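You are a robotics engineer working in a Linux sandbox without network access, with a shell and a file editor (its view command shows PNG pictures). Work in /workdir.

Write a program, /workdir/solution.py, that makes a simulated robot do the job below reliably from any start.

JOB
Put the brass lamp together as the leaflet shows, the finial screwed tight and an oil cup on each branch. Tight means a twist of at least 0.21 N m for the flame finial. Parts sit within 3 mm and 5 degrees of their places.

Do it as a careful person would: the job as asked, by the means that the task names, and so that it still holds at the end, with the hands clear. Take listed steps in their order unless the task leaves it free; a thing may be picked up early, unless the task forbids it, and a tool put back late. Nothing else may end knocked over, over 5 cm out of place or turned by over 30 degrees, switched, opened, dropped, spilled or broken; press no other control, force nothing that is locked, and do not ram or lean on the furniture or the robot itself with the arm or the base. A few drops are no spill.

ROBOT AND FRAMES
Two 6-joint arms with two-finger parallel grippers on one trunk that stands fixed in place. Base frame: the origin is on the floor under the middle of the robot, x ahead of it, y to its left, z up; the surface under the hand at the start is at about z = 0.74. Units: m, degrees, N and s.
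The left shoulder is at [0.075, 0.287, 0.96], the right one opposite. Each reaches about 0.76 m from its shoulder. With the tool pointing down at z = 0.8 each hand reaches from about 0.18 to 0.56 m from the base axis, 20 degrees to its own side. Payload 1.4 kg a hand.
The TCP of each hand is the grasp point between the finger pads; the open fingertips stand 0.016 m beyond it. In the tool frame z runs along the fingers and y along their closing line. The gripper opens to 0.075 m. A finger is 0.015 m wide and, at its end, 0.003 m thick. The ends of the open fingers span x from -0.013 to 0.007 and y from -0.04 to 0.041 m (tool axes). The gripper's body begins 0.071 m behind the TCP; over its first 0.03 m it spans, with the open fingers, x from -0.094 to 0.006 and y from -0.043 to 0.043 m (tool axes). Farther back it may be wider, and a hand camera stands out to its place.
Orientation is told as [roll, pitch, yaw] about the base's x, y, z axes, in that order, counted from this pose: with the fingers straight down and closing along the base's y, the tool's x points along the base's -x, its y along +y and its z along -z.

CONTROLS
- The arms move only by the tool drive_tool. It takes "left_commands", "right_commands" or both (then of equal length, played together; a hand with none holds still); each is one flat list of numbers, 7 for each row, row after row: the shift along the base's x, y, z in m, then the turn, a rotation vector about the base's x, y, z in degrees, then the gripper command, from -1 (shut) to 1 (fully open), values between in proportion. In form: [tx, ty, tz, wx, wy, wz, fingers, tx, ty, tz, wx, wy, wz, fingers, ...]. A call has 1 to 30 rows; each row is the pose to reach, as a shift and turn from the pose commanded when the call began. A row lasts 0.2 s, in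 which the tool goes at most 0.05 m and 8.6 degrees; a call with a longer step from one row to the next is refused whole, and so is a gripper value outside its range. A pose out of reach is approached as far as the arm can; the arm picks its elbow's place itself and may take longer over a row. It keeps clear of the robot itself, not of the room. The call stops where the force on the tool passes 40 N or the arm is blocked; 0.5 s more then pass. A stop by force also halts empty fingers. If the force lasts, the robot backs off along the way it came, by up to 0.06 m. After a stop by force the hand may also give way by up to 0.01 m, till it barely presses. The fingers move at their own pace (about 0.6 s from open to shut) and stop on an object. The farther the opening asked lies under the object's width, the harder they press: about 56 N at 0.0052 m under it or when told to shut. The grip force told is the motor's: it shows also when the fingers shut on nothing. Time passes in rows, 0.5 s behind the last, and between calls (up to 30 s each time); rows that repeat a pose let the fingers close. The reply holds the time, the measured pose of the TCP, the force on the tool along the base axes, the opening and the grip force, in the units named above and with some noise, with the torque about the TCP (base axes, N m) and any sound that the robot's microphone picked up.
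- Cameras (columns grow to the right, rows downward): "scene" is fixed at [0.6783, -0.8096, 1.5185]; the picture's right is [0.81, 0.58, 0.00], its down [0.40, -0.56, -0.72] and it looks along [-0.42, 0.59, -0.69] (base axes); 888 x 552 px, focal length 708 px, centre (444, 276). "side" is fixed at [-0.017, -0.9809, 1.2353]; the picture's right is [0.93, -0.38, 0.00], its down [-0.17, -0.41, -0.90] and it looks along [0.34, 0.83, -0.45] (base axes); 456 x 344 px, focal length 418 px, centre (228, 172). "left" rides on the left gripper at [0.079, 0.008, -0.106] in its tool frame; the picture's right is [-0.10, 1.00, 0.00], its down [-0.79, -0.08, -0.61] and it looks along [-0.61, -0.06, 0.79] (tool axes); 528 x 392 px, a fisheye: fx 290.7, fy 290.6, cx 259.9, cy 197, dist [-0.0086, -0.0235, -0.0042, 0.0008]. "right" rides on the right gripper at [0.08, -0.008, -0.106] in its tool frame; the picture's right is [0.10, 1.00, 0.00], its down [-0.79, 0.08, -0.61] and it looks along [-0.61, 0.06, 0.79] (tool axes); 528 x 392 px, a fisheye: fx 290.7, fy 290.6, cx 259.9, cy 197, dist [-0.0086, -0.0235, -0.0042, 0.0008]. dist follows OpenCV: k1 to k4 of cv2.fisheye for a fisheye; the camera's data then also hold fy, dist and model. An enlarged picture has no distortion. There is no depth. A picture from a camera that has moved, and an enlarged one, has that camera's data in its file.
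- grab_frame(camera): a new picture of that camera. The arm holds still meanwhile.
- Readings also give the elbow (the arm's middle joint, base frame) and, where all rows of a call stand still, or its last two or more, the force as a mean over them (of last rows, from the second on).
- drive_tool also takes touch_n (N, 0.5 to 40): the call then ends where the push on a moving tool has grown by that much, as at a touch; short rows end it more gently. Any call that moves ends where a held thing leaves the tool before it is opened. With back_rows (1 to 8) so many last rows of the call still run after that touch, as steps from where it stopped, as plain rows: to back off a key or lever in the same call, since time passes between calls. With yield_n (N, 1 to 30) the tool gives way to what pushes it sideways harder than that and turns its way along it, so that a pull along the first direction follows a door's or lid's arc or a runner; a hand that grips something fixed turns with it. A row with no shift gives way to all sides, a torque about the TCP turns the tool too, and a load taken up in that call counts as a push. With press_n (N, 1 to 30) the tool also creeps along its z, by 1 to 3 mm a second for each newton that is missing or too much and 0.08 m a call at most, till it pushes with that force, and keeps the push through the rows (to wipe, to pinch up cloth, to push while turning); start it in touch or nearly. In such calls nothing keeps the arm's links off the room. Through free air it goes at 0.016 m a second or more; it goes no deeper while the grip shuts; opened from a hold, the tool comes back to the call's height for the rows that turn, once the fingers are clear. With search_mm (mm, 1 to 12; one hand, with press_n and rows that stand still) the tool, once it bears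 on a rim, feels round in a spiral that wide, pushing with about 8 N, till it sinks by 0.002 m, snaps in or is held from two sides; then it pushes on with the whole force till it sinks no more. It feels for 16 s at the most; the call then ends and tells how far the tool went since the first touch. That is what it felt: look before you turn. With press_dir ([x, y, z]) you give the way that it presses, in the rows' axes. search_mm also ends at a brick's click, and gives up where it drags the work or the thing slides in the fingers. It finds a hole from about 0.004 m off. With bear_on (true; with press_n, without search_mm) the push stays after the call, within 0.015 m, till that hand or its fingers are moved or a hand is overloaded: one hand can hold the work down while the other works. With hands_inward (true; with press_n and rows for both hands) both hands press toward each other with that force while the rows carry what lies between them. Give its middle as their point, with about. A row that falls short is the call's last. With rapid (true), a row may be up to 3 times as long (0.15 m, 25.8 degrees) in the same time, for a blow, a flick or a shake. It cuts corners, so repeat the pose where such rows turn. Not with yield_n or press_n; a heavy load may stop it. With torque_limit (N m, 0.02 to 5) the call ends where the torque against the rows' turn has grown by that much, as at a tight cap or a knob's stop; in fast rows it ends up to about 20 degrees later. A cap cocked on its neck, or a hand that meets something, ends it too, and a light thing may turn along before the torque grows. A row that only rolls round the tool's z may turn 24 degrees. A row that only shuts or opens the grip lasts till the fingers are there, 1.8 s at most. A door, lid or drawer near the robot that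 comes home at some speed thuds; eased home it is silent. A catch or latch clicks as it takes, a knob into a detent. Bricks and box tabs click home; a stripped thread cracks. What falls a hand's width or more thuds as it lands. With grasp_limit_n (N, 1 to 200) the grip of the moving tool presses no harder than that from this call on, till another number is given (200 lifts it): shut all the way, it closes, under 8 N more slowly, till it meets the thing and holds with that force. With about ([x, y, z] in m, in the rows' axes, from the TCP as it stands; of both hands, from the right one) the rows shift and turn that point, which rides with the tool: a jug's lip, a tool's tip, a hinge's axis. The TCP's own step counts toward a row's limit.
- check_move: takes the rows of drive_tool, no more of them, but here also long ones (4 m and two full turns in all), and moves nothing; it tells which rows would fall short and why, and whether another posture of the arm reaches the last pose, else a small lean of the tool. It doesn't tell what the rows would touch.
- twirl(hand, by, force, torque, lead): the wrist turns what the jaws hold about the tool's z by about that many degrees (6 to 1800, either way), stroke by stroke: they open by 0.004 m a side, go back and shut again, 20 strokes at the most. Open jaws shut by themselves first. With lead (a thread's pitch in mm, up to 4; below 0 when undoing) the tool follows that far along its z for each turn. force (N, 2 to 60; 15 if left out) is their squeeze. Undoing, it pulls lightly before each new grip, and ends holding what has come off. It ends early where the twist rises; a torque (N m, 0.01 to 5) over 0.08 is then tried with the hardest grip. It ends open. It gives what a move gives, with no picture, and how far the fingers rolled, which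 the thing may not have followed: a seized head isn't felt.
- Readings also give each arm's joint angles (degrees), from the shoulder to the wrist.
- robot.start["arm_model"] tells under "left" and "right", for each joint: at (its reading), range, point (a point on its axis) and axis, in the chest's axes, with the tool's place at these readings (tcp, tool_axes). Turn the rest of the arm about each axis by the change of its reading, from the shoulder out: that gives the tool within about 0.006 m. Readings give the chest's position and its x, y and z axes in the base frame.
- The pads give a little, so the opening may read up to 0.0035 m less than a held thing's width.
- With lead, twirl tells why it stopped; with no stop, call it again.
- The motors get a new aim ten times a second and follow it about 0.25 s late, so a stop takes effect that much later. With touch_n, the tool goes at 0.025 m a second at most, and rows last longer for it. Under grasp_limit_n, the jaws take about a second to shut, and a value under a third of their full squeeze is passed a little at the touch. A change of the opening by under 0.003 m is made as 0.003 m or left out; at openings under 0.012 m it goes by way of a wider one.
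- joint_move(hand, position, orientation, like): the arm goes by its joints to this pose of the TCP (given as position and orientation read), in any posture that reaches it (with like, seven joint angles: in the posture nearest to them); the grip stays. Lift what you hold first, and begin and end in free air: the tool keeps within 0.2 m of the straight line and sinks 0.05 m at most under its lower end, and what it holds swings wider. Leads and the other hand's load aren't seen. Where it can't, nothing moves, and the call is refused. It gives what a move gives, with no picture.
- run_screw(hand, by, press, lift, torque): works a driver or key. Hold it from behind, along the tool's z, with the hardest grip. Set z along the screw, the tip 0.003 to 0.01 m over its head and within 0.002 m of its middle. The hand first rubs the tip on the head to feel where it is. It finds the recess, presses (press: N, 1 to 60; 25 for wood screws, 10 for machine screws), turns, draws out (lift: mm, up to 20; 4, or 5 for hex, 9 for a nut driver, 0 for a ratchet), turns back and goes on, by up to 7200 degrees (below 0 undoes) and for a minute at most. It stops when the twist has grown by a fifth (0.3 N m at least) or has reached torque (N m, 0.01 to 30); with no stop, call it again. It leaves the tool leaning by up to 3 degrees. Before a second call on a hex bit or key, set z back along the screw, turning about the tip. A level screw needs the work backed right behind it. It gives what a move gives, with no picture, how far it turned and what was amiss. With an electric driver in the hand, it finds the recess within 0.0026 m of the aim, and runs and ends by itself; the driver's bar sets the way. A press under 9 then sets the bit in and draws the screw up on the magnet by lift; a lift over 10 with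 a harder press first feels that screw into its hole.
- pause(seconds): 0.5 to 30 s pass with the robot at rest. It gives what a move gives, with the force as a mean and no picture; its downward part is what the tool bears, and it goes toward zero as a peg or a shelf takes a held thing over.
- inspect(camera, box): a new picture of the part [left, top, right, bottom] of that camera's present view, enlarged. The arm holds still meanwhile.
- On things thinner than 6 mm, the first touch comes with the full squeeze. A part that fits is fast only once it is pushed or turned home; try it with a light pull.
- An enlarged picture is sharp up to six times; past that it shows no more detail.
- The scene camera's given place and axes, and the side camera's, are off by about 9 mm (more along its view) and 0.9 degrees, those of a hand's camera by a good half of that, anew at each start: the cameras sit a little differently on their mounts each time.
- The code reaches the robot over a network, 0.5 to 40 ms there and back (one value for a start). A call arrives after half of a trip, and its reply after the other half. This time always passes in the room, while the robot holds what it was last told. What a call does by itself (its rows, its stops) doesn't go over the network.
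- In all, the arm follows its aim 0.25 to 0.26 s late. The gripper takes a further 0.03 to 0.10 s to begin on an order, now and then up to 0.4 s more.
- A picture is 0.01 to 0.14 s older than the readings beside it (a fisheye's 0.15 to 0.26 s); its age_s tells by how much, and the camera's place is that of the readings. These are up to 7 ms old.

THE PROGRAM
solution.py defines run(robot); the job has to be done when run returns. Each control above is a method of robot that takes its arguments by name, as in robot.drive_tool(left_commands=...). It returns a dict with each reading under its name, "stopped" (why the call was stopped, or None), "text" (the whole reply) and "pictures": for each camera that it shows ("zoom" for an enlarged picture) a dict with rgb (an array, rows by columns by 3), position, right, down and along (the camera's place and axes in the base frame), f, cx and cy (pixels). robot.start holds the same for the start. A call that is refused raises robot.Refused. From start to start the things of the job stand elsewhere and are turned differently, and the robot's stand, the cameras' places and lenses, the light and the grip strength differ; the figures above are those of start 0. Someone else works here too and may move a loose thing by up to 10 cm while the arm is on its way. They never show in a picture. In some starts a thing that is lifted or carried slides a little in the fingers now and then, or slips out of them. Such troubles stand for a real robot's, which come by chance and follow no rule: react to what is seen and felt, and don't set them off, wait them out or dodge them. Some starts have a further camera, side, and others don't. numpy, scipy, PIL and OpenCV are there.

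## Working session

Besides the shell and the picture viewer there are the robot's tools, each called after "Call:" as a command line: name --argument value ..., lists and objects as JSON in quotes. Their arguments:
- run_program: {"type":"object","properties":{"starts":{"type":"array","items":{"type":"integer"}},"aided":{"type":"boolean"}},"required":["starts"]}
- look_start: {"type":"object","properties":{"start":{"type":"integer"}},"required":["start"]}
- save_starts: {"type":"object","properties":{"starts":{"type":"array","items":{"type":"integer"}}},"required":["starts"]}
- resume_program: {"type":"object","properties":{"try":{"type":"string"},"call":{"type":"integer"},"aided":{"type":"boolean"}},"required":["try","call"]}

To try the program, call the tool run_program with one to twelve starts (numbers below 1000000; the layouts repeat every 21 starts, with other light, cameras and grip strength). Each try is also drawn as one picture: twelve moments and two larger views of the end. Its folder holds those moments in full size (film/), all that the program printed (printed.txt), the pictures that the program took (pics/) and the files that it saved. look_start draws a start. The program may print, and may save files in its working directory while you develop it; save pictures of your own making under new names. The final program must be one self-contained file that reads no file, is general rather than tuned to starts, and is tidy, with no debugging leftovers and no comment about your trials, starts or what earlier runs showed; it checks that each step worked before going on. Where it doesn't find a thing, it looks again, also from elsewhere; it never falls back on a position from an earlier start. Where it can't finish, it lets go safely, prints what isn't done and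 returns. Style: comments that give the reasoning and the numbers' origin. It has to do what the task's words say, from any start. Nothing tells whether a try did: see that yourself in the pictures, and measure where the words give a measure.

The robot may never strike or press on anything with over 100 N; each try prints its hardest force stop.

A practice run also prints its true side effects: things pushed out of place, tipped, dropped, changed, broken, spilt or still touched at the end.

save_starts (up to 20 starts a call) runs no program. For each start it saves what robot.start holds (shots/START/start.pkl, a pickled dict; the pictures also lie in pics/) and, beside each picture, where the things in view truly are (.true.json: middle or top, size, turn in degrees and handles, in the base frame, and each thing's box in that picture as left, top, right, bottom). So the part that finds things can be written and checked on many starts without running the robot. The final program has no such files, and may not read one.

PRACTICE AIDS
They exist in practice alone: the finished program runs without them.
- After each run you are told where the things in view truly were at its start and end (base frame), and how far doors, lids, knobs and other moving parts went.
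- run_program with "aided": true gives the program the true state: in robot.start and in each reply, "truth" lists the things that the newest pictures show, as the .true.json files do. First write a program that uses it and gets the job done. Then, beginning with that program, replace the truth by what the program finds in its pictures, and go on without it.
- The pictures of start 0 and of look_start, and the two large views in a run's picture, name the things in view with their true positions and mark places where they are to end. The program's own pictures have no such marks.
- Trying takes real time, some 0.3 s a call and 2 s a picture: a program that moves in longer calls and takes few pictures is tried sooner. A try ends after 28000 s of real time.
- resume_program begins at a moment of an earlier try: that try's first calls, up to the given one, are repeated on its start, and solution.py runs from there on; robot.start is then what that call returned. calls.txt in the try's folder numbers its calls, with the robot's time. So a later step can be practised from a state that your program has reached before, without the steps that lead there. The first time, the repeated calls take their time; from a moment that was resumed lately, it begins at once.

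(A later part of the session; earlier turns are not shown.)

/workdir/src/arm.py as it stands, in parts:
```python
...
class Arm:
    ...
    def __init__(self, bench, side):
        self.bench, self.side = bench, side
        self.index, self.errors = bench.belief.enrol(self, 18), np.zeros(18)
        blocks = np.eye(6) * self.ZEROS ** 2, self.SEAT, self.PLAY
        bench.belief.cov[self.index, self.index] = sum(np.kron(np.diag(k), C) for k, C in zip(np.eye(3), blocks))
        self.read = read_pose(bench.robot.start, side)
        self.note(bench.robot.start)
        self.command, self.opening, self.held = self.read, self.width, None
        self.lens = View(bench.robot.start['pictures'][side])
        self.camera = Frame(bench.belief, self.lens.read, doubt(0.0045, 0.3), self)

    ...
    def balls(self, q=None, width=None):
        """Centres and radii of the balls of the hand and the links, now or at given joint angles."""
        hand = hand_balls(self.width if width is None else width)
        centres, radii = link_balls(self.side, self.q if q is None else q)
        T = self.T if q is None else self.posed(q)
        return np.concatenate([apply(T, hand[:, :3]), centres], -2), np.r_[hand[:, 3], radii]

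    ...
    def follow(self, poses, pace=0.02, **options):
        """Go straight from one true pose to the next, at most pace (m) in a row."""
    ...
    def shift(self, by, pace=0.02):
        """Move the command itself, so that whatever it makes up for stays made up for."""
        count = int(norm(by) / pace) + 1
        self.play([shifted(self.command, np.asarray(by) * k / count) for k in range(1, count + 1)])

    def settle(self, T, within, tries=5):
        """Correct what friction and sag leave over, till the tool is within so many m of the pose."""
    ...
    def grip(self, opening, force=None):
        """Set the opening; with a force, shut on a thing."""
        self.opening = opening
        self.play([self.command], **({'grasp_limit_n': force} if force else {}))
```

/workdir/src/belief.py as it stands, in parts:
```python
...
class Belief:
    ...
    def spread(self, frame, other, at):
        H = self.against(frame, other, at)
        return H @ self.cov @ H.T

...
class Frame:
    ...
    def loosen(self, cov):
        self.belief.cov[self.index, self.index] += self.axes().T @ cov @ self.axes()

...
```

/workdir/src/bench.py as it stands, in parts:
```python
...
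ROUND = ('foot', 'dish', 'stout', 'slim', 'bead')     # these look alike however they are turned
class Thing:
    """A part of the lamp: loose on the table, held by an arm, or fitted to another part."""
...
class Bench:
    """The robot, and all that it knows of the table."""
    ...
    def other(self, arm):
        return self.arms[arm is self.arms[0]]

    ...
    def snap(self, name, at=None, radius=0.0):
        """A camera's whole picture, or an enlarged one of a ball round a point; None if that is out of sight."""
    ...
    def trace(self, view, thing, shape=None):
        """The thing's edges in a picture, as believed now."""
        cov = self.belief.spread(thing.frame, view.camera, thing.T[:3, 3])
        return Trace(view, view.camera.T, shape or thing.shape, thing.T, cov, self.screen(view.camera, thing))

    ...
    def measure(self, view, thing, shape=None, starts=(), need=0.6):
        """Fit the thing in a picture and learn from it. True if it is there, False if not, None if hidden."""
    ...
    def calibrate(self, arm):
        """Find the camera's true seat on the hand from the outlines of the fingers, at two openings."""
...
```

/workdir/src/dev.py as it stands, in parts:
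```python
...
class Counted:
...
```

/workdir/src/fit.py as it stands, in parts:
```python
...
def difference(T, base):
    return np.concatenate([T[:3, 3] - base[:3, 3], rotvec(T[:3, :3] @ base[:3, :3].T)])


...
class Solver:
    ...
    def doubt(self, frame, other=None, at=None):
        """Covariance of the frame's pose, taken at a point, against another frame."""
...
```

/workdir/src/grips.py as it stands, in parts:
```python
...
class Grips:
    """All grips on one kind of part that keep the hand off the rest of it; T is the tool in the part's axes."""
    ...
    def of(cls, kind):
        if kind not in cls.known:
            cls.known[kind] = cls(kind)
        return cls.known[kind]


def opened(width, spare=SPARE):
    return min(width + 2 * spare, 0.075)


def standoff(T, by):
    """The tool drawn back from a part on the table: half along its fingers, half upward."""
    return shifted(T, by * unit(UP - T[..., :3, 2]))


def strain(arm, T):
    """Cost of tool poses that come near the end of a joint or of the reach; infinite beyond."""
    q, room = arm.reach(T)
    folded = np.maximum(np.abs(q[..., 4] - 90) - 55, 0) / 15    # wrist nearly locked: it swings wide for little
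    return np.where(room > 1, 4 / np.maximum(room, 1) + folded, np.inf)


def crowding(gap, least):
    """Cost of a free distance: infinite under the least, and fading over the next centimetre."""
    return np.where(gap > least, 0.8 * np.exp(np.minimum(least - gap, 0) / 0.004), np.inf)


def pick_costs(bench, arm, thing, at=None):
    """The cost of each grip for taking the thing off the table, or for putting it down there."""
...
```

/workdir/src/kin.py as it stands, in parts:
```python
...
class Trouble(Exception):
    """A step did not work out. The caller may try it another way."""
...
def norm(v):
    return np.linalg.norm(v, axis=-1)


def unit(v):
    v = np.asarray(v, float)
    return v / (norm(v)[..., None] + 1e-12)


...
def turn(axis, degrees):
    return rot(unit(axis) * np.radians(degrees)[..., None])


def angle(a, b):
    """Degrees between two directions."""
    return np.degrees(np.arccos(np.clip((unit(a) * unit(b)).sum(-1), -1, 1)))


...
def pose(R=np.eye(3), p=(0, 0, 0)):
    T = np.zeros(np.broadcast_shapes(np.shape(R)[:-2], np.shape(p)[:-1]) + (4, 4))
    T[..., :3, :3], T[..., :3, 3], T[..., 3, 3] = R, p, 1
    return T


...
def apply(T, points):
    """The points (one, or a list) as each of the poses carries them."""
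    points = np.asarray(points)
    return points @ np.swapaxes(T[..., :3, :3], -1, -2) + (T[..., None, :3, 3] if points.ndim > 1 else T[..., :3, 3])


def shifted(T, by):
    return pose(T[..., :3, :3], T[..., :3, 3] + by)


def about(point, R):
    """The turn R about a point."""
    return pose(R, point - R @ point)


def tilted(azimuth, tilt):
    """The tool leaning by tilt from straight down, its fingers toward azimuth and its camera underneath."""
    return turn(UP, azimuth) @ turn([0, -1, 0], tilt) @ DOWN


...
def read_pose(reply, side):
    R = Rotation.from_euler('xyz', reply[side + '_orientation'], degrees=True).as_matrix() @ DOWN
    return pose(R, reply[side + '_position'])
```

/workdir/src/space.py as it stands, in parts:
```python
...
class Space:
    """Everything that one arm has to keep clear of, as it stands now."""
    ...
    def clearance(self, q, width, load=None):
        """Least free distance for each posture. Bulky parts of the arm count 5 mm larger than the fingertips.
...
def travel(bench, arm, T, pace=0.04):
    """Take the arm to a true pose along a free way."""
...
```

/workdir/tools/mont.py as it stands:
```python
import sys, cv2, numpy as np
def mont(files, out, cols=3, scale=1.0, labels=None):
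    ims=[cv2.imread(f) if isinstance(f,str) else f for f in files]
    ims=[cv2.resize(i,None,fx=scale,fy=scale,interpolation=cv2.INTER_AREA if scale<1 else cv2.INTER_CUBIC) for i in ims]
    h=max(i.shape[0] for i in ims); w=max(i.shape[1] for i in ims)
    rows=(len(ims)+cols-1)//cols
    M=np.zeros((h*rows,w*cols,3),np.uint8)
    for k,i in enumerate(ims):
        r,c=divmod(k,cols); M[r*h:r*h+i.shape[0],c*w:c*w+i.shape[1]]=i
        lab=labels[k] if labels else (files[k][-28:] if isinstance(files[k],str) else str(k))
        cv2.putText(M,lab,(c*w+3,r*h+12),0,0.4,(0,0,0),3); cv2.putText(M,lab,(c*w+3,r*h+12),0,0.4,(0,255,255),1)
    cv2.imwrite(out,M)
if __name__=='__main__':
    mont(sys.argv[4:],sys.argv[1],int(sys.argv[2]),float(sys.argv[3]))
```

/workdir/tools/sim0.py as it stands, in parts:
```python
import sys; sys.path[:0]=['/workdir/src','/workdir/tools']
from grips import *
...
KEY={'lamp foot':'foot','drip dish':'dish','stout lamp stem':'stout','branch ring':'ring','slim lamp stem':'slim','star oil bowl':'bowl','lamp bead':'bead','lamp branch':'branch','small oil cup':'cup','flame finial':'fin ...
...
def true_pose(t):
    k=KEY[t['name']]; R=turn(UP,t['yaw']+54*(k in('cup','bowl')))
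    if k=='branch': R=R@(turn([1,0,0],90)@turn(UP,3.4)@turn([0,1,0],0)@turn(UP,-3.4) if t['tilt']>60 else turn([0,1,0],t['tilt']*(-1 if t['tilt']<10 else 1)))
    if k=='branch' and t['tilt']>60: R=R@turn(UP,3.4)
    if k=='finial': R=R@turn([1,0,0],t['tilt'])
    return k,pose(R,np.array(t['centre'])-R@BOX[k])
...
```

```bash
cd /workdir; cat > src/moves.py <<'E'
from grips import *


# --- Taking a part, and looking on while it is fitted --------------------------------------------------------

def home(arm):
    """A pose high up and out to the arm's own side."""
    s = -MIRROR[arm.side]
    return pose(tilted(35 * s, 25), [0.27, 0.47 * s, 1.02])


def park(bench, arm):
    if norm(difference(arm.T, home(arm))[:3]) > 0.03:
        travel(bench, arm, home(arm))


def glance(bench, arm, thing, starts=()):
    """Measure a thing with the arm's own camera."""
    reach = 3 * np.sqrt(np.trace(bench.belief.spread(thing.frame, arm.camera, thing.centre)[:3, :3]))
    view = bench.snap(arm.side, thing.centre, thing.shape.radius + 0.006 + reach)
    return bench.measure(view, thing, starts=starts)


def resting(shift, degrees):
    """Doubt of a thing that lies on a level face: free to slide and to turn, but not to rise or lean."""
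    return doubt([shift, shift, 0.0002], [0.15, 0.15, degrees])


def swivels(arm, thing, pad, degrees):
    """The held thing's pose if it had swung round the pinch by each of these angles."""
    return [about(apply(arm.T, pad), turn(arm.T[:3, 1], d)) @ thing.T for d in degrees]


def take(bench, arm, thing, k):
    """Take the thing off the table with its grip number k, and measure how it sits in the fingers."""
    grips = Grips.of(thing.kind)
    G, width, pad = grips.T[k], grips.width[k], grips.pad[k]
    arm.grip(opened(width))
    travel(bench, arm, standoff(thing.T @ G, 0.05))
    for by, within in ((0.012, 0.003), (0.0, 0.0012)):
        before = thing.T
        thing.frame.loosen(resting(0.0005, 0 if thing.kind in ROUND else 0.5))
        if not glance(bench, arm, thing):
            raise Trouble(f'the {thing.kind} is not where it was')
        arm.follow([standoff(thing.T @ G, by)], 0.012)
        arm.settle(standoff(thing.T @ G, by), within, 3)
    log('before close', difference(arm.T, thing.T @ G) * 1000, arm.lag * 1000)  # DEV
    arm.grip(0.0, 200)
    log('closed', arm.width * 1000, width * 1000)  # DEV
    off = apply(inv(arm.T), apply(thing.T @ G, pad))[1]
    thing.frame.put(shifted(thing.T, -off * arm.T[:3, 1]), doubt([0.0015, 0.0006, 0.0015], [2, 4, 2], arm.T[:3, :3]), arm)
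    arm.held, arm.pad = thing, pad
    arm.follow([standoff(shifted(arm.T, 0.006 * UP), 0.045)], 0.012)
    glance(bench, arm, thing, swivels(arm, thing, pad, (-10, 10)))
    log('in hand', arm.width * 1000, difference(thing.frame.local, inv(G)) * [1e3, 1e3, 1e3, 57, 57, 57])  # DEV


def watch(bench, worker, poses, target, points):
    """Put the other hand where its camera sees the points from the side, while the worker has these poses."""
    arm = bench.other(worker)
    azimuth, dip, distance = (a.ravel() for a in np.meshgrid(np.arange(-180, 180, 12), (5, 20, 35, 50), (0.22, 0.27, 0.33)))
    # The target is put 14 degrees off the fingers' direction: well above the fingertips in the picture.
    R = tilted(azimuth, 76 - dip)
    sight = tilted(azimuth, 90 - dip)[..., 2]
    T = pose(R, target - sight * distance[:, None] - R @ arm.camera.local[:3, 3])
    theirs = unit((target - apply(poses[0], worker.camera.local[:3, 3])) * [1, 1, 0])
    cost = strain(arm, T) + 2 * np.abs(unit(sight * [1, 1, 0]) @ theirs) ** 2 + 5 * distance + np.abs(dip - 25) / 60
    cost -= 0.4 * (norm(T[:, :3, 3] - arm.T[:3, 3]) < 0.02) * (angle(T[:, :3, 2], arm.T[:3, 2]) < 6)
    space = Space(bench, arm)
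    centres, radii = worker.balls(worker.reach(np.array(poses))[0])
    space.other = np.vstack([space.other[0], *centres]), np.r_[space.other[1], np.tile(radii, len(poses))]
    best = None
    for k in np.argsort(cost)[:60]:
        if not np.isfinite(cost[k]) or best and cost[k] > best[0]:
            break
        if space.clearance(arm.reach(T[k])[0], arm.width) > 0.022:
            eye = apply(T[k], arm.camera.local[:3, 3])
            ray, C = points - eye, centres[0] - eye
            t = np.clip(ray @ C.T / (ray * ray).sum(1)[:, None], 0, 1)
            blind = (norm(ray[:, None] * t[..., None] - C) < radii).any(1).mean()
            if best is None or cost[k] + 3 * blind < best[0]:
                best = cost[k] + 3 * blind, k
    if best is None:
        raise Trouble('no place to look on from')
    k = best[1]
    log('watch', azimuth[k], dip[k], distance[k], best[0])  # DEV
    if norm(difference(T[k], arm.T)[:3]) > 0.02 or angle(T[k, :3, 2], arm.T[:3, 2]) > 6:
        travel(bench, arm, T[k])
E
cat > src/exp.py <<'E'
from moves import *
import sys; sys.path.insert(0,'/workdir/tools')
from sim0 import true_pose, KEY
DEV.on=True
SEAT={'dish':40.5,'stout':60.5,'ring':100.5,'slim':118.5,'bowl':168.5,'bead':194.5,'finial':208.5}
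HEIGHT={'dish':20,'stout':40,'ring':18,'slim':50,'bowl':26,'bead':14}
def setup(robot):
    robot=Counted(robot); b=Bench(robot)
    for t in robot.truth:
        k,T=true_pose(t); b.things.append(Thing(b,k,T,resting(.001,0 if k in ROUND else 2)+(doubt(.0005,2) if t['tilt'] else 0)))
    for a in b.arms:
        T=home(a); travel(b,a,T)
    for a in b.arms: log('calib',b.calibrate(a),difference(a.camera.local,inv(read_pose(robot.start,a.side))@a.lens.read)*1000)
    for name in b.cameras:
        v=b.snap(name)
        for t in sorted(b.things,key=lambda t:-t.shape.radius)[:9]: b.measure(v,t)
    for a in b.arms: log('err',a.errors*np.r_[[57]*6,[1e3]*3,[57]*3,[1e3]*3,[57]*3])
    return b
def refresh(b,thing):
    r=b.robot.grab_frame(camera='scene'); L=[true_pose(t) for t in r['truth']]
    L=[T for k,T in L if k==thing.kind and all(norm(T[:3,3]-o.T[:3,3])>.01 for o in b.things if o is not thing)]
    if L: thing.frame.put(min(L,key=lambda T:norm(T[:3,3]-thing.T[:3,3])),resting(.002,0 if thing.kind in ROUND else 2))
def choose(b,thing,targets,extra=None):
    g=Grips.of(thing.kind); best=None
    for a in b.arms:
        c=pick_costs(b,a,thing); ks=np.argsort(c)[:120]; ks=ks[np.isfinite(c[ks])]
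        if not len(ks): continue
        T=targets[None]@g.T[ks][:,None]; tot=c[ks][:,None]+strain(a,T)+(extra(a,T) if extra else 0)
        sp=Space(b,a,[thing],other=False)
        for i,j in zip(*np.unravel_index(np.argsort(tot,axis=None)[:150],tot.shape)):
            if not np.isfinite(tot[i,j]) or best and tot[i,j]>best[0]: break
            v=tot[i,j]+crowding(sp.clearance(a.reach(T[i,j])[0],g.width[ks[i]]),0.001)
            if np.isfinite(v) and (not best or v<best[0]): best=(v,a,ks[i],j)
    return best
def radial(a,T): return angle(T[...,:3,2]*[1,1,0],(T[...,:3,3]-SHOULDER[a.side])*[1,1,0])
def thread(b,thing,pivot=True):
    foot=b.things[0]; kind=thing.kind
    yaws=np.arange(0,360,15.)
    above=lambda h:foot.T@pose(turn(UP,yaws),[0,0,0.219+h])
    ex=lambda a,T:np.abs(angle(T[...,:3,2],-UP)-50)/30+radial(a,T)/60
    for attempt in range(3):
        v,a,k,j=choose(b,thing,above(0.02),ex); log('PLAN',kind,v,a.side,k,j,angle((thing.T@Grips.of(kind).T[k])[:3,2],-UP))
        try:
            park(b,b.other(a)); take(b,a,thing,k); break
        except Trouble as e:
            log('TROUBLE',e); park(b,a); refresh(b,thing)
    hand=lambda h:above(h)[j]@inv(thing.frame.local)
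    tip=apply(foot.T,[0,0,0.219])
    watch(b,a,[hand(0.01),hand(-0.05)],tip,tip+np.array([[0,0,-.01],[0,0,0],[0,0,.01],[0,0,.02]]))
    travel(b,a,hand(0.025)); w=b.other(a)
    thing.frame.loosen(doubt(.0007,[1,2,1]))
    for h in (0.008,0.003,0.003):
        for arm in (w,a):
            if h==.008: b.measure(b.snap(arm.side),foot)
            v=b.snap(arm.side,apply(foot.T,[0,0,.222]),max(thing.shape.radius+.014,.035))
            b.measure(v,foot,SHAPE['tip']); b.measure(v,thing)
        S=b.belief.spread(thing.frame,foot.frame,thing.T[:3,3])
        log('off',difference(thing.T,above(0)[j])*[1e3,1e3,1e3,57,57,57],'sd',np.sqrt(np.diag(S))*[1e4,1e4,1e4,570,570,570])
        a.settle(hand(h),0.0007,6)
    log('off',difference(thing.T,above(0)[j])*[1e3,1e3,1e3,57,57,57],a.lag*1000)
    for n in range(5):
        a.shift([0,0,-0.004],0.002); log('down',difference(thing.T,above(0)[j])*[1e3,1e3,1e3,57,57,57],a.lag*1000,a.force)
    seat=SEAT[kind]/1000-0.219
    G=inv(thing.frame.local); tilt=angle(a.T[:3,2],-UP); pad=a.pad
    def at(h,t):
        T=above(h)[j]@G; return about(apply(T,pad),turn(T[:3,1],t-tilt))@T
    up=0.219-SEAT[kind]/1000-(apply(G,pad)[2])
    need=np.degrees(np.arccos(min(1,0.058/(up+.008)))) if up>0 else 0
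    goal=min(max(need,tilt),66) if pivot else tilt
    depth=max(seat+0.002,-(0.058/np.cos(np.radians(goal))+apply(G,pad)[2]-0.008) if goal<63 else -1)
    log('tilt',tilt,goal,depth,seat,a.reach(at(depth,goal))[1])
    if goal>tilt+1:
        a.grip(0,8); a.follow([at(-0.03,tilt)],0.01); a.follow([at(-0.035,t) for t in np.linspace(tilt,goal,4)[1:]],0.01)
        log('pivoted',a.lag*1000,a.force,a.width*1000)
    for h in np.linspace(-0.04 if goal>tilt+1 else -0.018,depth,4)[1:]:
        a.follow([at(h,goal)],0.012); log('lower',h,a.lag*1000,a.force)
    a.grip(min(a.width+0.016,.075)); a.held=None; thing.fitted=True
    thing.frame.put(above(seat)[j],doubt([.0004,.0004,.0005],[.3,.3,0 if kind in ROUND else 4]),foot.frame)
    a.shift(-0.06*unit(a.T[:3,2]*[1,1,0.3]))
    for arm in (a,w): glance(b,arm,thing)
    log('seat',difference(thing.T,above(seat)[j])*[1e3,1e3,1e3,57,57,57])
E
sed -i "s/        self.command, self.opening, self.held = self.read, self.width, None/        self.command, self.opening, self.held, self.pad = self.read, self.width, None, None/" src/arm.py
cat > solution.py <<'E'
import sys; sys.path.insert(0,'/workdir/src')
from exp import *
def run(robot):
    b=setup(robot)
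    for kind in ('dish','stout','ring','slim'):
        thread(b,[t for t in b.things if t.kind==kind][0],kind!='stout')
    for a in b.arms: park(b,a)
E
```

```text
(no output)
```

Call:
run_program --starts '[5]' --aided true

```text
start 5: the program crashed; ended at 59 s after 65 calls; force stops 0; side effects: lp foot is still touched; picture: runs/009_start5/film.png
truly, at the start (base frame, m): lamp foot middle [0.528, 0.065, 0.849], turned -97.0 degrees; drip dish middle [0.485, 0.224, 0.75], turned -100.0 degrees; stout lamp stem middle [0.345, 0.487, 0.76], turned 14.0 degrees; branch ring middle [0.317, 0.06, 0.749], turned -8.0 degrees; slim lamp stem middle [0.341, 0.228, 0.765], turned -113.0 degrees; star oil bowl middle [0.437, 0.486, 0.753], turned -176.0 degrees; lamp bead middle [0.624, 0.316, 0.747], turned -127.0 degrees; lamp branch middle [0.588, -0.31, 0.748], turned 19.0 degrees; small oil cup middle [0.463, -0.362, 0.754], turned -148.0 degrees; lamp branch middle [0.47, -0.176, 0.767], turned -10.0 degrees; small oil cup middle [0.399, 0.091, 0.754], turned 98.0 degrees; lamp branch middle [0.635, -0.07, 0.753], turned 11.0 degrees; small oil cup middle [0.348, -0.201, 0.754], turned -109.0 degrees; lamp branch middle [0.345, -0.056, 0.748], turned 129.0 degrees; small oil cup middle [0.41, -0.084, 0.754], turned 33.0 degrees; flame finial middle [0.615, 0.206, 0.749], turned -76.0 degrees
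truly, at the end (base frame, m): lamp foot middle [0.537, 0.059, 0.856], turned -97.0 degrees; drip dish middle [0.532, 0.061, 0.797], turned -99.0 degrees; stout lamp stem middle [0.345, 0.487, 0.76], turned 14.0 degrees; branch ring middle [0.317, 0.06, 0.749], turned -8.0 degrees; slim lamp stem middle [0.341, 0.228, 0.765], turned -113.0 degrees; star oil bowl middle [0.437, 0.486, 0.753], turned -176.0 degrees; lamp bead middle [0.624, 0.316, 0.747], turned -127.0 degrees; lamp branch middle [0.588, -0.31, 0.748], turned 19.0 degrees; small oil cup middle [0.463, -0.362, 0.754], turned -148.0 degrees; lamp branch middle [0.47, -0.176, 0.767], turned -10.0 degrees; small oil cup middle [0.399, 0.091, 0.754], turned 98.0 degrees; lamp branch middle [0.635, -0.07, 0.753], turned 11.0 degrees; small oil cup middle [0.348, -0.201, 0.754], turned -109.0 degrees; lamp branch middle [0.345, -0.056, 0.748], turned 129.0 degrees; small oil cup middle [0.41, -0.084, 0.754], turned 33.0 degrees; flame finial middle [0.615, 0.206, 0.749], turned -76.0 degrees
Traceback (most recent call last):
  File "solution.py", line 6, in run
    thread(b,[t for t in b.things if t.kind==kind][0],kind!='stout')
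    ~~~~~~^^^^^^^^^^^^^^^^^^^^^^^^^^^^^^^^^^^^^^^^^^^^^^^^^^^^^^^^^^
  File "/workdir/src/exp.py", line 76, in thread
    a.follow([at(h,goal)],0.012); log('lower',h,a.lag*1000,a.force)
    ~~~~~~~~^^^^^^^^^^^^^^^^^^^^
  File "/workdir/src/arm.py", line 142, in follow
    self.play(rows, **options)
    ~~~~~~~~~^^^^^^^^^^^^^^^^^
  File "/workdir/src/arm.py", line 132, in play
    raise Trouble(f'the {self.side} arm was stopped or fell short')
kin.Trouble: the left arm was stopped or fell short
```

```bash
cd /workdir; cat $(ls -d runs/* | tail -1)/log.txt | cut -c1-150 | head -120
```

```text
   5    fit#1 left jaws q 0.65 sur 2 share 0.43 [ 4.3 -0.8  5.3] REJECTED
   5    fit#2 left jaws q 0.60 sur 5 share 0.38 [10.   1.3  1.6] REJECTED
   8    fit#3 left jaws q 1.00 sur 9 share 0.49 [11.8  3.9 -3.6] 
   8    fit#4 left jaws q 0.98 sur 2 share 0.48 [ 0.3  0.3 -0.2] 
   8 calib False [ 9.1  2.9 -9.  -3.1  3.6 -2.7]
  11    fit#5 right jaws q 0.97 sur 4 share 0.44 [ 7.8 -3.1  0.6] 
  11    fit#6 right jaws q 0.97 sur 1 share 0.42 [0.1 0.1 0. ] 
  14    fit#7 right jaws q 0.93 sur 1 share 0.51 [ 0.  -0.1 -0.1] 
  14    fit#8 right jaws q 0.99 sur 1 share 0.50 [0.1 0.1 0. ] 
  14 calib True [ 7.5 -2.2 -3.3 -1.7  2.9  1.6]
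  15    fit#9 left bowl q 1.00 sur 4 share 1.00 [-8.3 15.3  6.4] 
  15    fit#10 left dish q 1.00 sur 2 share 1.00 [ 2.1  1.5 -2.9] 
  15    fit#11 left finial q 0.89 sur 3 share 1.00 [-1.4 -1.2 -0.5] 
  16    fit#12 right branch q 0.97 sur 3 share 1.00 [ -9.7   9.2 -18.3] 
  16    fit#13 right branch q 0.91 sur 1 share 1.00 [0.9 1.9 5. ] 
  17    fit#14 scene foot q 0.98 sur 1 share 0.47 [-26.8   8.6   0.7] 
  17    fit#15 scene branch q 0.89 sur 2 share 1.00 [ 2.   5.1 -2.6] 
  17    fit#16 scene branch q 0.91 sur 1 share 1.00 [ 1.8  1.3 -1.4] 
  17    fit#17 scene branch q 0.97 sur 0 share 1.00 [ 0.6  0.4 -0.7] 
  17    fit#18 scene finial q 0.79 sur 1 share 1.00 [ 0.1  0.2 -0.2] 
  18    fit#19 side foot q 0.81 sur 3 share 1.00 [ 2.3  9.9 -5. ] 
  18    fit#20 side bowl q 0.87 sur 1 share 1.00 [ 1.6  1.2 -0.7] 
  18    fit#21 side dish q 0.96 sur 1 share 1.00 [-0.5 -0.2 -0.2] 
  18    fit#22 side branch q 0.92 sur 3 share 1.00 [-2.4 -3.1 -0.1] 
  18    fit#23 side branch q 0.93 sur 1 share 1.00 [-1.9 -1.7  0.5] 
  18    fit#24 side branch q 0.87 sur 1 share 1.00 [ 0.2  1.4 -0.3] 
  18    fit#25 side branch q 0.88 sur 2 share 1.00 [-0.5 -0.7 -0.3] 
  18    fit#26 side finial q 0.96 sur 2 share 0.71 [-0.3  0.7 -0.6] 
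  18    fit#27 side ring q 0.72 sur 4 share 1.00 [-1.5 -2.2 -0.4] 
  18 err [-0.1  0.5  0.2 -0.2  0.3 -0.2 -1.5 -1.   2.9  2.5  1.2 -2.4  0.2  0.  -0.1 -0.  -0.   0. ]
  18 err [-0.4 -0.5 -0.4 -0.1  0.2 -0.1  0.1 -2.5 -1.6 -1.2 -2.6 -0.7 -0.1 -0.1  0.1 -0.  -0.   0. ]
  18 PLAN dish 0.5 left 711 2 50.04
  21    fit#28 left dish q 0.80 sur 11 share 1.00 [-1.4 -9.4 -4.3] 
  23    fit#29 left dish q 0.65 sur 5 share 0.99 [ 0.8 -0.7  1. ] 
  27 before close [-0.2 -0.3 -1.1  3.7 -2.   0.7] [ 0.1 -0.9  1.4]
  28 closed 24.1 24.0
  30    fit#30 left dish q 0.64 sur 1 share 0.94 [ 0.4 -0.3 -1.2] 
  30 in hand 24.1 [-0.5  0.1  0.4 -0.1 -0.7  0.4]
  30 watch 72 5 0.22 1.56
  34    fit#31 right foot q 0.93 sur 9 share 1.00 [  3.9  -1.7 -10.4] 
  34    fit#32 right dish q 0.30 sur 15 share 0.88 [ 0.4 -2.   6.5] REJECTED
  36    fit#33 left foot q 0.80 sur 3 share 1.00 [ 1.6 -3.   2.1] 
  36    fit#34 left dish q 0.48 sur 0 share 0.93 [-0.3 -0.   0.1] REJECTED
  36 off [-7.2  5.4 15.3  1.1  1.6 -0.3] sd [18.6 12.   9.2 11.  20.4 22.5]
  43    fit#35 right foot q 0.93 sur 3 share 1.00 [-0.7  1.1 -0.1] 
  43    fit#36 right dish q 0.09 sur 1 share 0.87 [-0.7  0.1  0.9] REJECTED
  44    fit#37 left foot q 0.84 sur 1 share 1.00 [ 0.7 -0.5 -0.6] 
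  44    fit#38 left dish q 0.51 sur 0 share 0.94 [-0.1  0.   0. ] REJECTED
  44 off [-0.4  0.   8.  -0.  -0.1  0.1] sd [17.3 11.2  8.4 10.9 20.4 22.5]
  51    fit#39 right foot q 0.93 sur 1 share 0.89 [-0.1  0.3 -0. ] 
  51    fit#40 right dish q 0.03 sur 0 share 0.86 [-0.6  0.2  0.6] REJECTED
  52    fit#41 left foot q 0.80 sur 1 share 0.85 [ 0.  -1.2  0.1] 
  52    fit#42 left dish q 0.48 sur 0 share 0.94 [-0.2 -0.   0.1] REJECTED
  52 off [ 0.5 -1.4  1.5 -0.1 -0.3 -0.2] sd [16.9 11.1  9.2 10.9 20.4 22.5]
  54 off [0.2 0.6 2.8 0.1 0.1 0.1] [ -6.9   3.2 -13.2]
  55 down [ 1.5  0.   1.8  0.  -0.1  0.1] [ -5.7   2.6 -10.2] [-0.9  0.4 -2.3]
  56 down [ 2.2 -0.6  0.3 -0.2 -0.4  0.1] [-5.1  2.1 -7.8] [ 1.5  0.7 -0.3]
  57 down [ 3.2 -0.7 -1.4 -0.3 -0.8  0.2] [-4.2  2.  -5.6] [ 0.1  0.1 -0.2]
  58 down [ 3.  -0.2 -6.1 -0.3 -0.8  0.2] [-4.4  2.5 -6.3] [ 1.2  0.1 -0.6]
  59 down [  3.3   0.  -10.4  -0.3  -0.8   0.2] [-4.1  2.7 -6.6] [ 0.3 -0.3 -0.9]
  59 tilt 49.86 66 -0.18 -0.18 75.01
  62 pivoted [ 4.4 -1.6  0.4] [-1.4  0.8 -1.8] 24.8
  63 lower -0.09 [ 4.4 -1.2  3.5] [ 2.8 -0.6 -0.9]
  64 lower -0.13 [ 4.8 -2.7 27.9] [-3.9  2.1 10.7]
  65 astray left stopped in row 4 (left hand): the held thing left the tool; the commanded pose is now the measured one [  34.4  -17.7   84.4 -103.1 -
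```

```bash
cd /workdir; cat > tools/fits.py <<'E'
import sys,glob; sys.path.insert(0,'/workdir/tools')
from mont import mont
d=sorted(glob.glob('/workdir/runs/'+sys.argv[1]+'*'))[-1]; n=[int(x) for x in sys.argv[2:]]
mont(['%s/fits/%04d.jpg'%(d,i) for i in n],'/workdir/v/f.png',min(5,len(n)),1,[str(i) for i in n])
E
cat > tools/pics.py <<'E'
import sys,glob,cv2; sys.path.insert(0,'/workdir/tools')
from mont import mont
d=sorted(glob.glob('/workdir/runs/'+sys.argv[1]+'*'))[-1]; sc=float(sys.argv[2])
F=[f for i in sys.argv[3:] for f in (sorted(glob.glob('%s/pics/%03d_*.png'%(d,int(i)))) if i[0]!='f' else [sorted(glob.glob(d+'/film/*'))[int(i[1:])]])]
mont(F,'/workdir/v/p.png',min(len(F),max(1,int(1600/(cv2.imread(F[0]).shape[1]*sc)))),sc,[f.split('/')[-1] for f in F])
E
python tools/fits.py 009 1 2 28 29 30 32 34 36 38 40; ls runs/009_start5/pics | grep png | tr '\n' ' '; ls runs/009_start5/film
```

```text
000_left.png 000_right.png 000_scene.png 000_side.png 005_left.png 006_zoom.png 008_left.png 009_zoom.png 011_right.png 012_zoom.png 014_right.png 015_zoom.png 016_left.png 017_right.png 018_scene.png 019_side.png 023_zoom.png 025_zoom.png 033_zoom.png 037_right.png 038_zoom.png 039_left.png 040_zoom.png 048_zoom.png 049_zoom.png 057_zoom.png 058_zoom.png 00_0s.png
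01_6s.png
02_10s.png
03_18s.png
04_24s.png
05_31s.png
06_36s.png
07_41s.png
08_47s.png
09_52s.png
10_59s.png
11_59s.png
```

View /workdir/v/f.png

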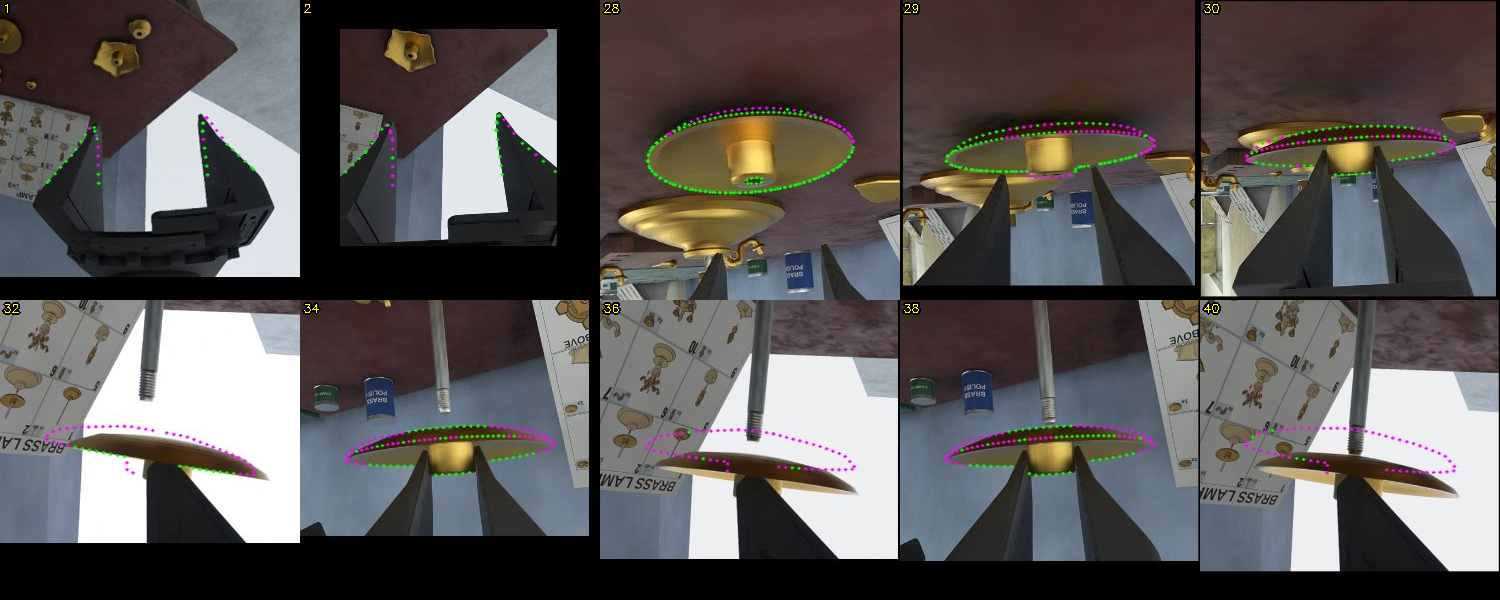

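View /workdir/runs/009_start5/film.png

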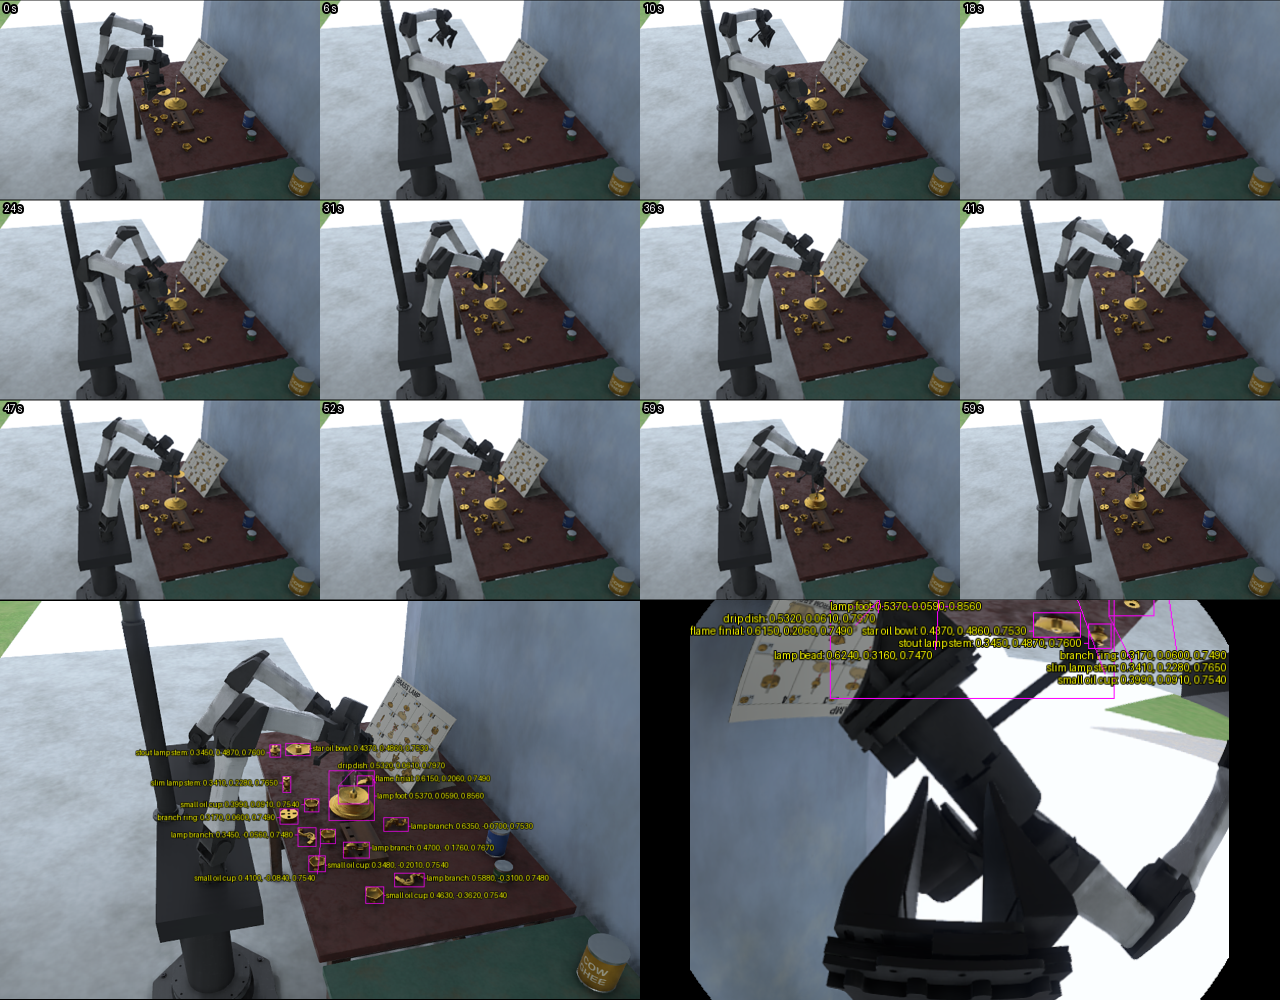

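```bash
cd /workdir; python - <<'E'
import cv2
a=cv2.imread('runs/009_start5/film/11_59s.png'); b=cv2.imread('runs/009_start5/film/09_52s.png'); print(a.shape)
import numpy as np
g=lambda im:(255*(im/255.)**0.6).astype(np.uint8)
h,w=a.shape[:2]
c=[cv2.resize(g(x[int(h*.15):int(h*.6),int(w*.38):int(w*.66)]),None,fx=2.5,fy=2.5,interpolation=cv2.INTER_CUBIC) for x in (b,a)]
cv2.imwrite('v/p.png',np.hstack(c))
E
tail -1 runs/009_start5/log.txt
```

```text
(400, 640, 3)
  65 astray left stopped in row 4 (left hand): the held thing left the tool; the commanded pose is now the measured one [  34.4  -17.7   84.4 -103.1 -193.1   13. ] [-1.7  0.9  0.5] [28.9 35.9 87.1  9.9 96.7  4.3]
```

View /workdir/v/p.png

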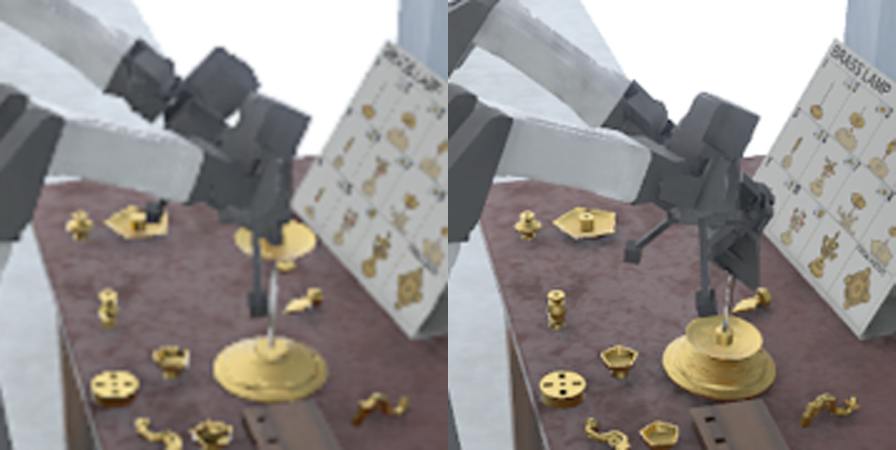

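```bash
cd /workdir; python - <<'E'
import cv2,numpy as np
a=cv2.imread('runs/009_start5/pics/048_zoom.png'); b=cv2.imread('runs/009_start5/pics/049_zoom.png'); c=cv2.imread('runs/009_start5/pics/025_zoom.png')
cv2.imwrite('v/p.png',np.hstack([a[150:450],b[150:450],c[100:400]]))
print(b[262:300:3,200,::-1].tolist()); print(c[195:240:3,220,::-1].tolist()); print(a[270:320:3,300,::-1].tolist())
E
```

```text
[[90, 106, 124], [91, 105, 125], [94, 109, 128], [97, 110, 130], [94, 111, 130], [95, 111, 132], [99, 114, 133], [100, 115, 135], [103, 119, 138], [101, 116, 135], [102, 117, 137], [102, 118, 138], [105, 121, 141]]
[[64, 48, 44], [63, 47, 43], [60, 46, 39], [59, 45, 38], [57, 45, 38], [54, 43, 34], [52, 40, 32], [47, 38, 28], [43, 32, 23], [35, 28, 19], [30, 22, 12], [29, 22, 10], [25, 20, 8], [23, 17, 6], [35, 18, 10]]
[[238, 240, 242], [239, 239, 242], [238, 239, 242], [239, 240, 241], [238, 240, 242], [238, 240, 242], [239, 240, 243], [237, 239, 241], [239, 239, 241], [237, 238, 240], [238, 240, 242], [238, 239, 242], [239, 240, 242], [238, 239, 241], [239, 239, 242], [238, 239, 241], [239, 240, 242]]
```

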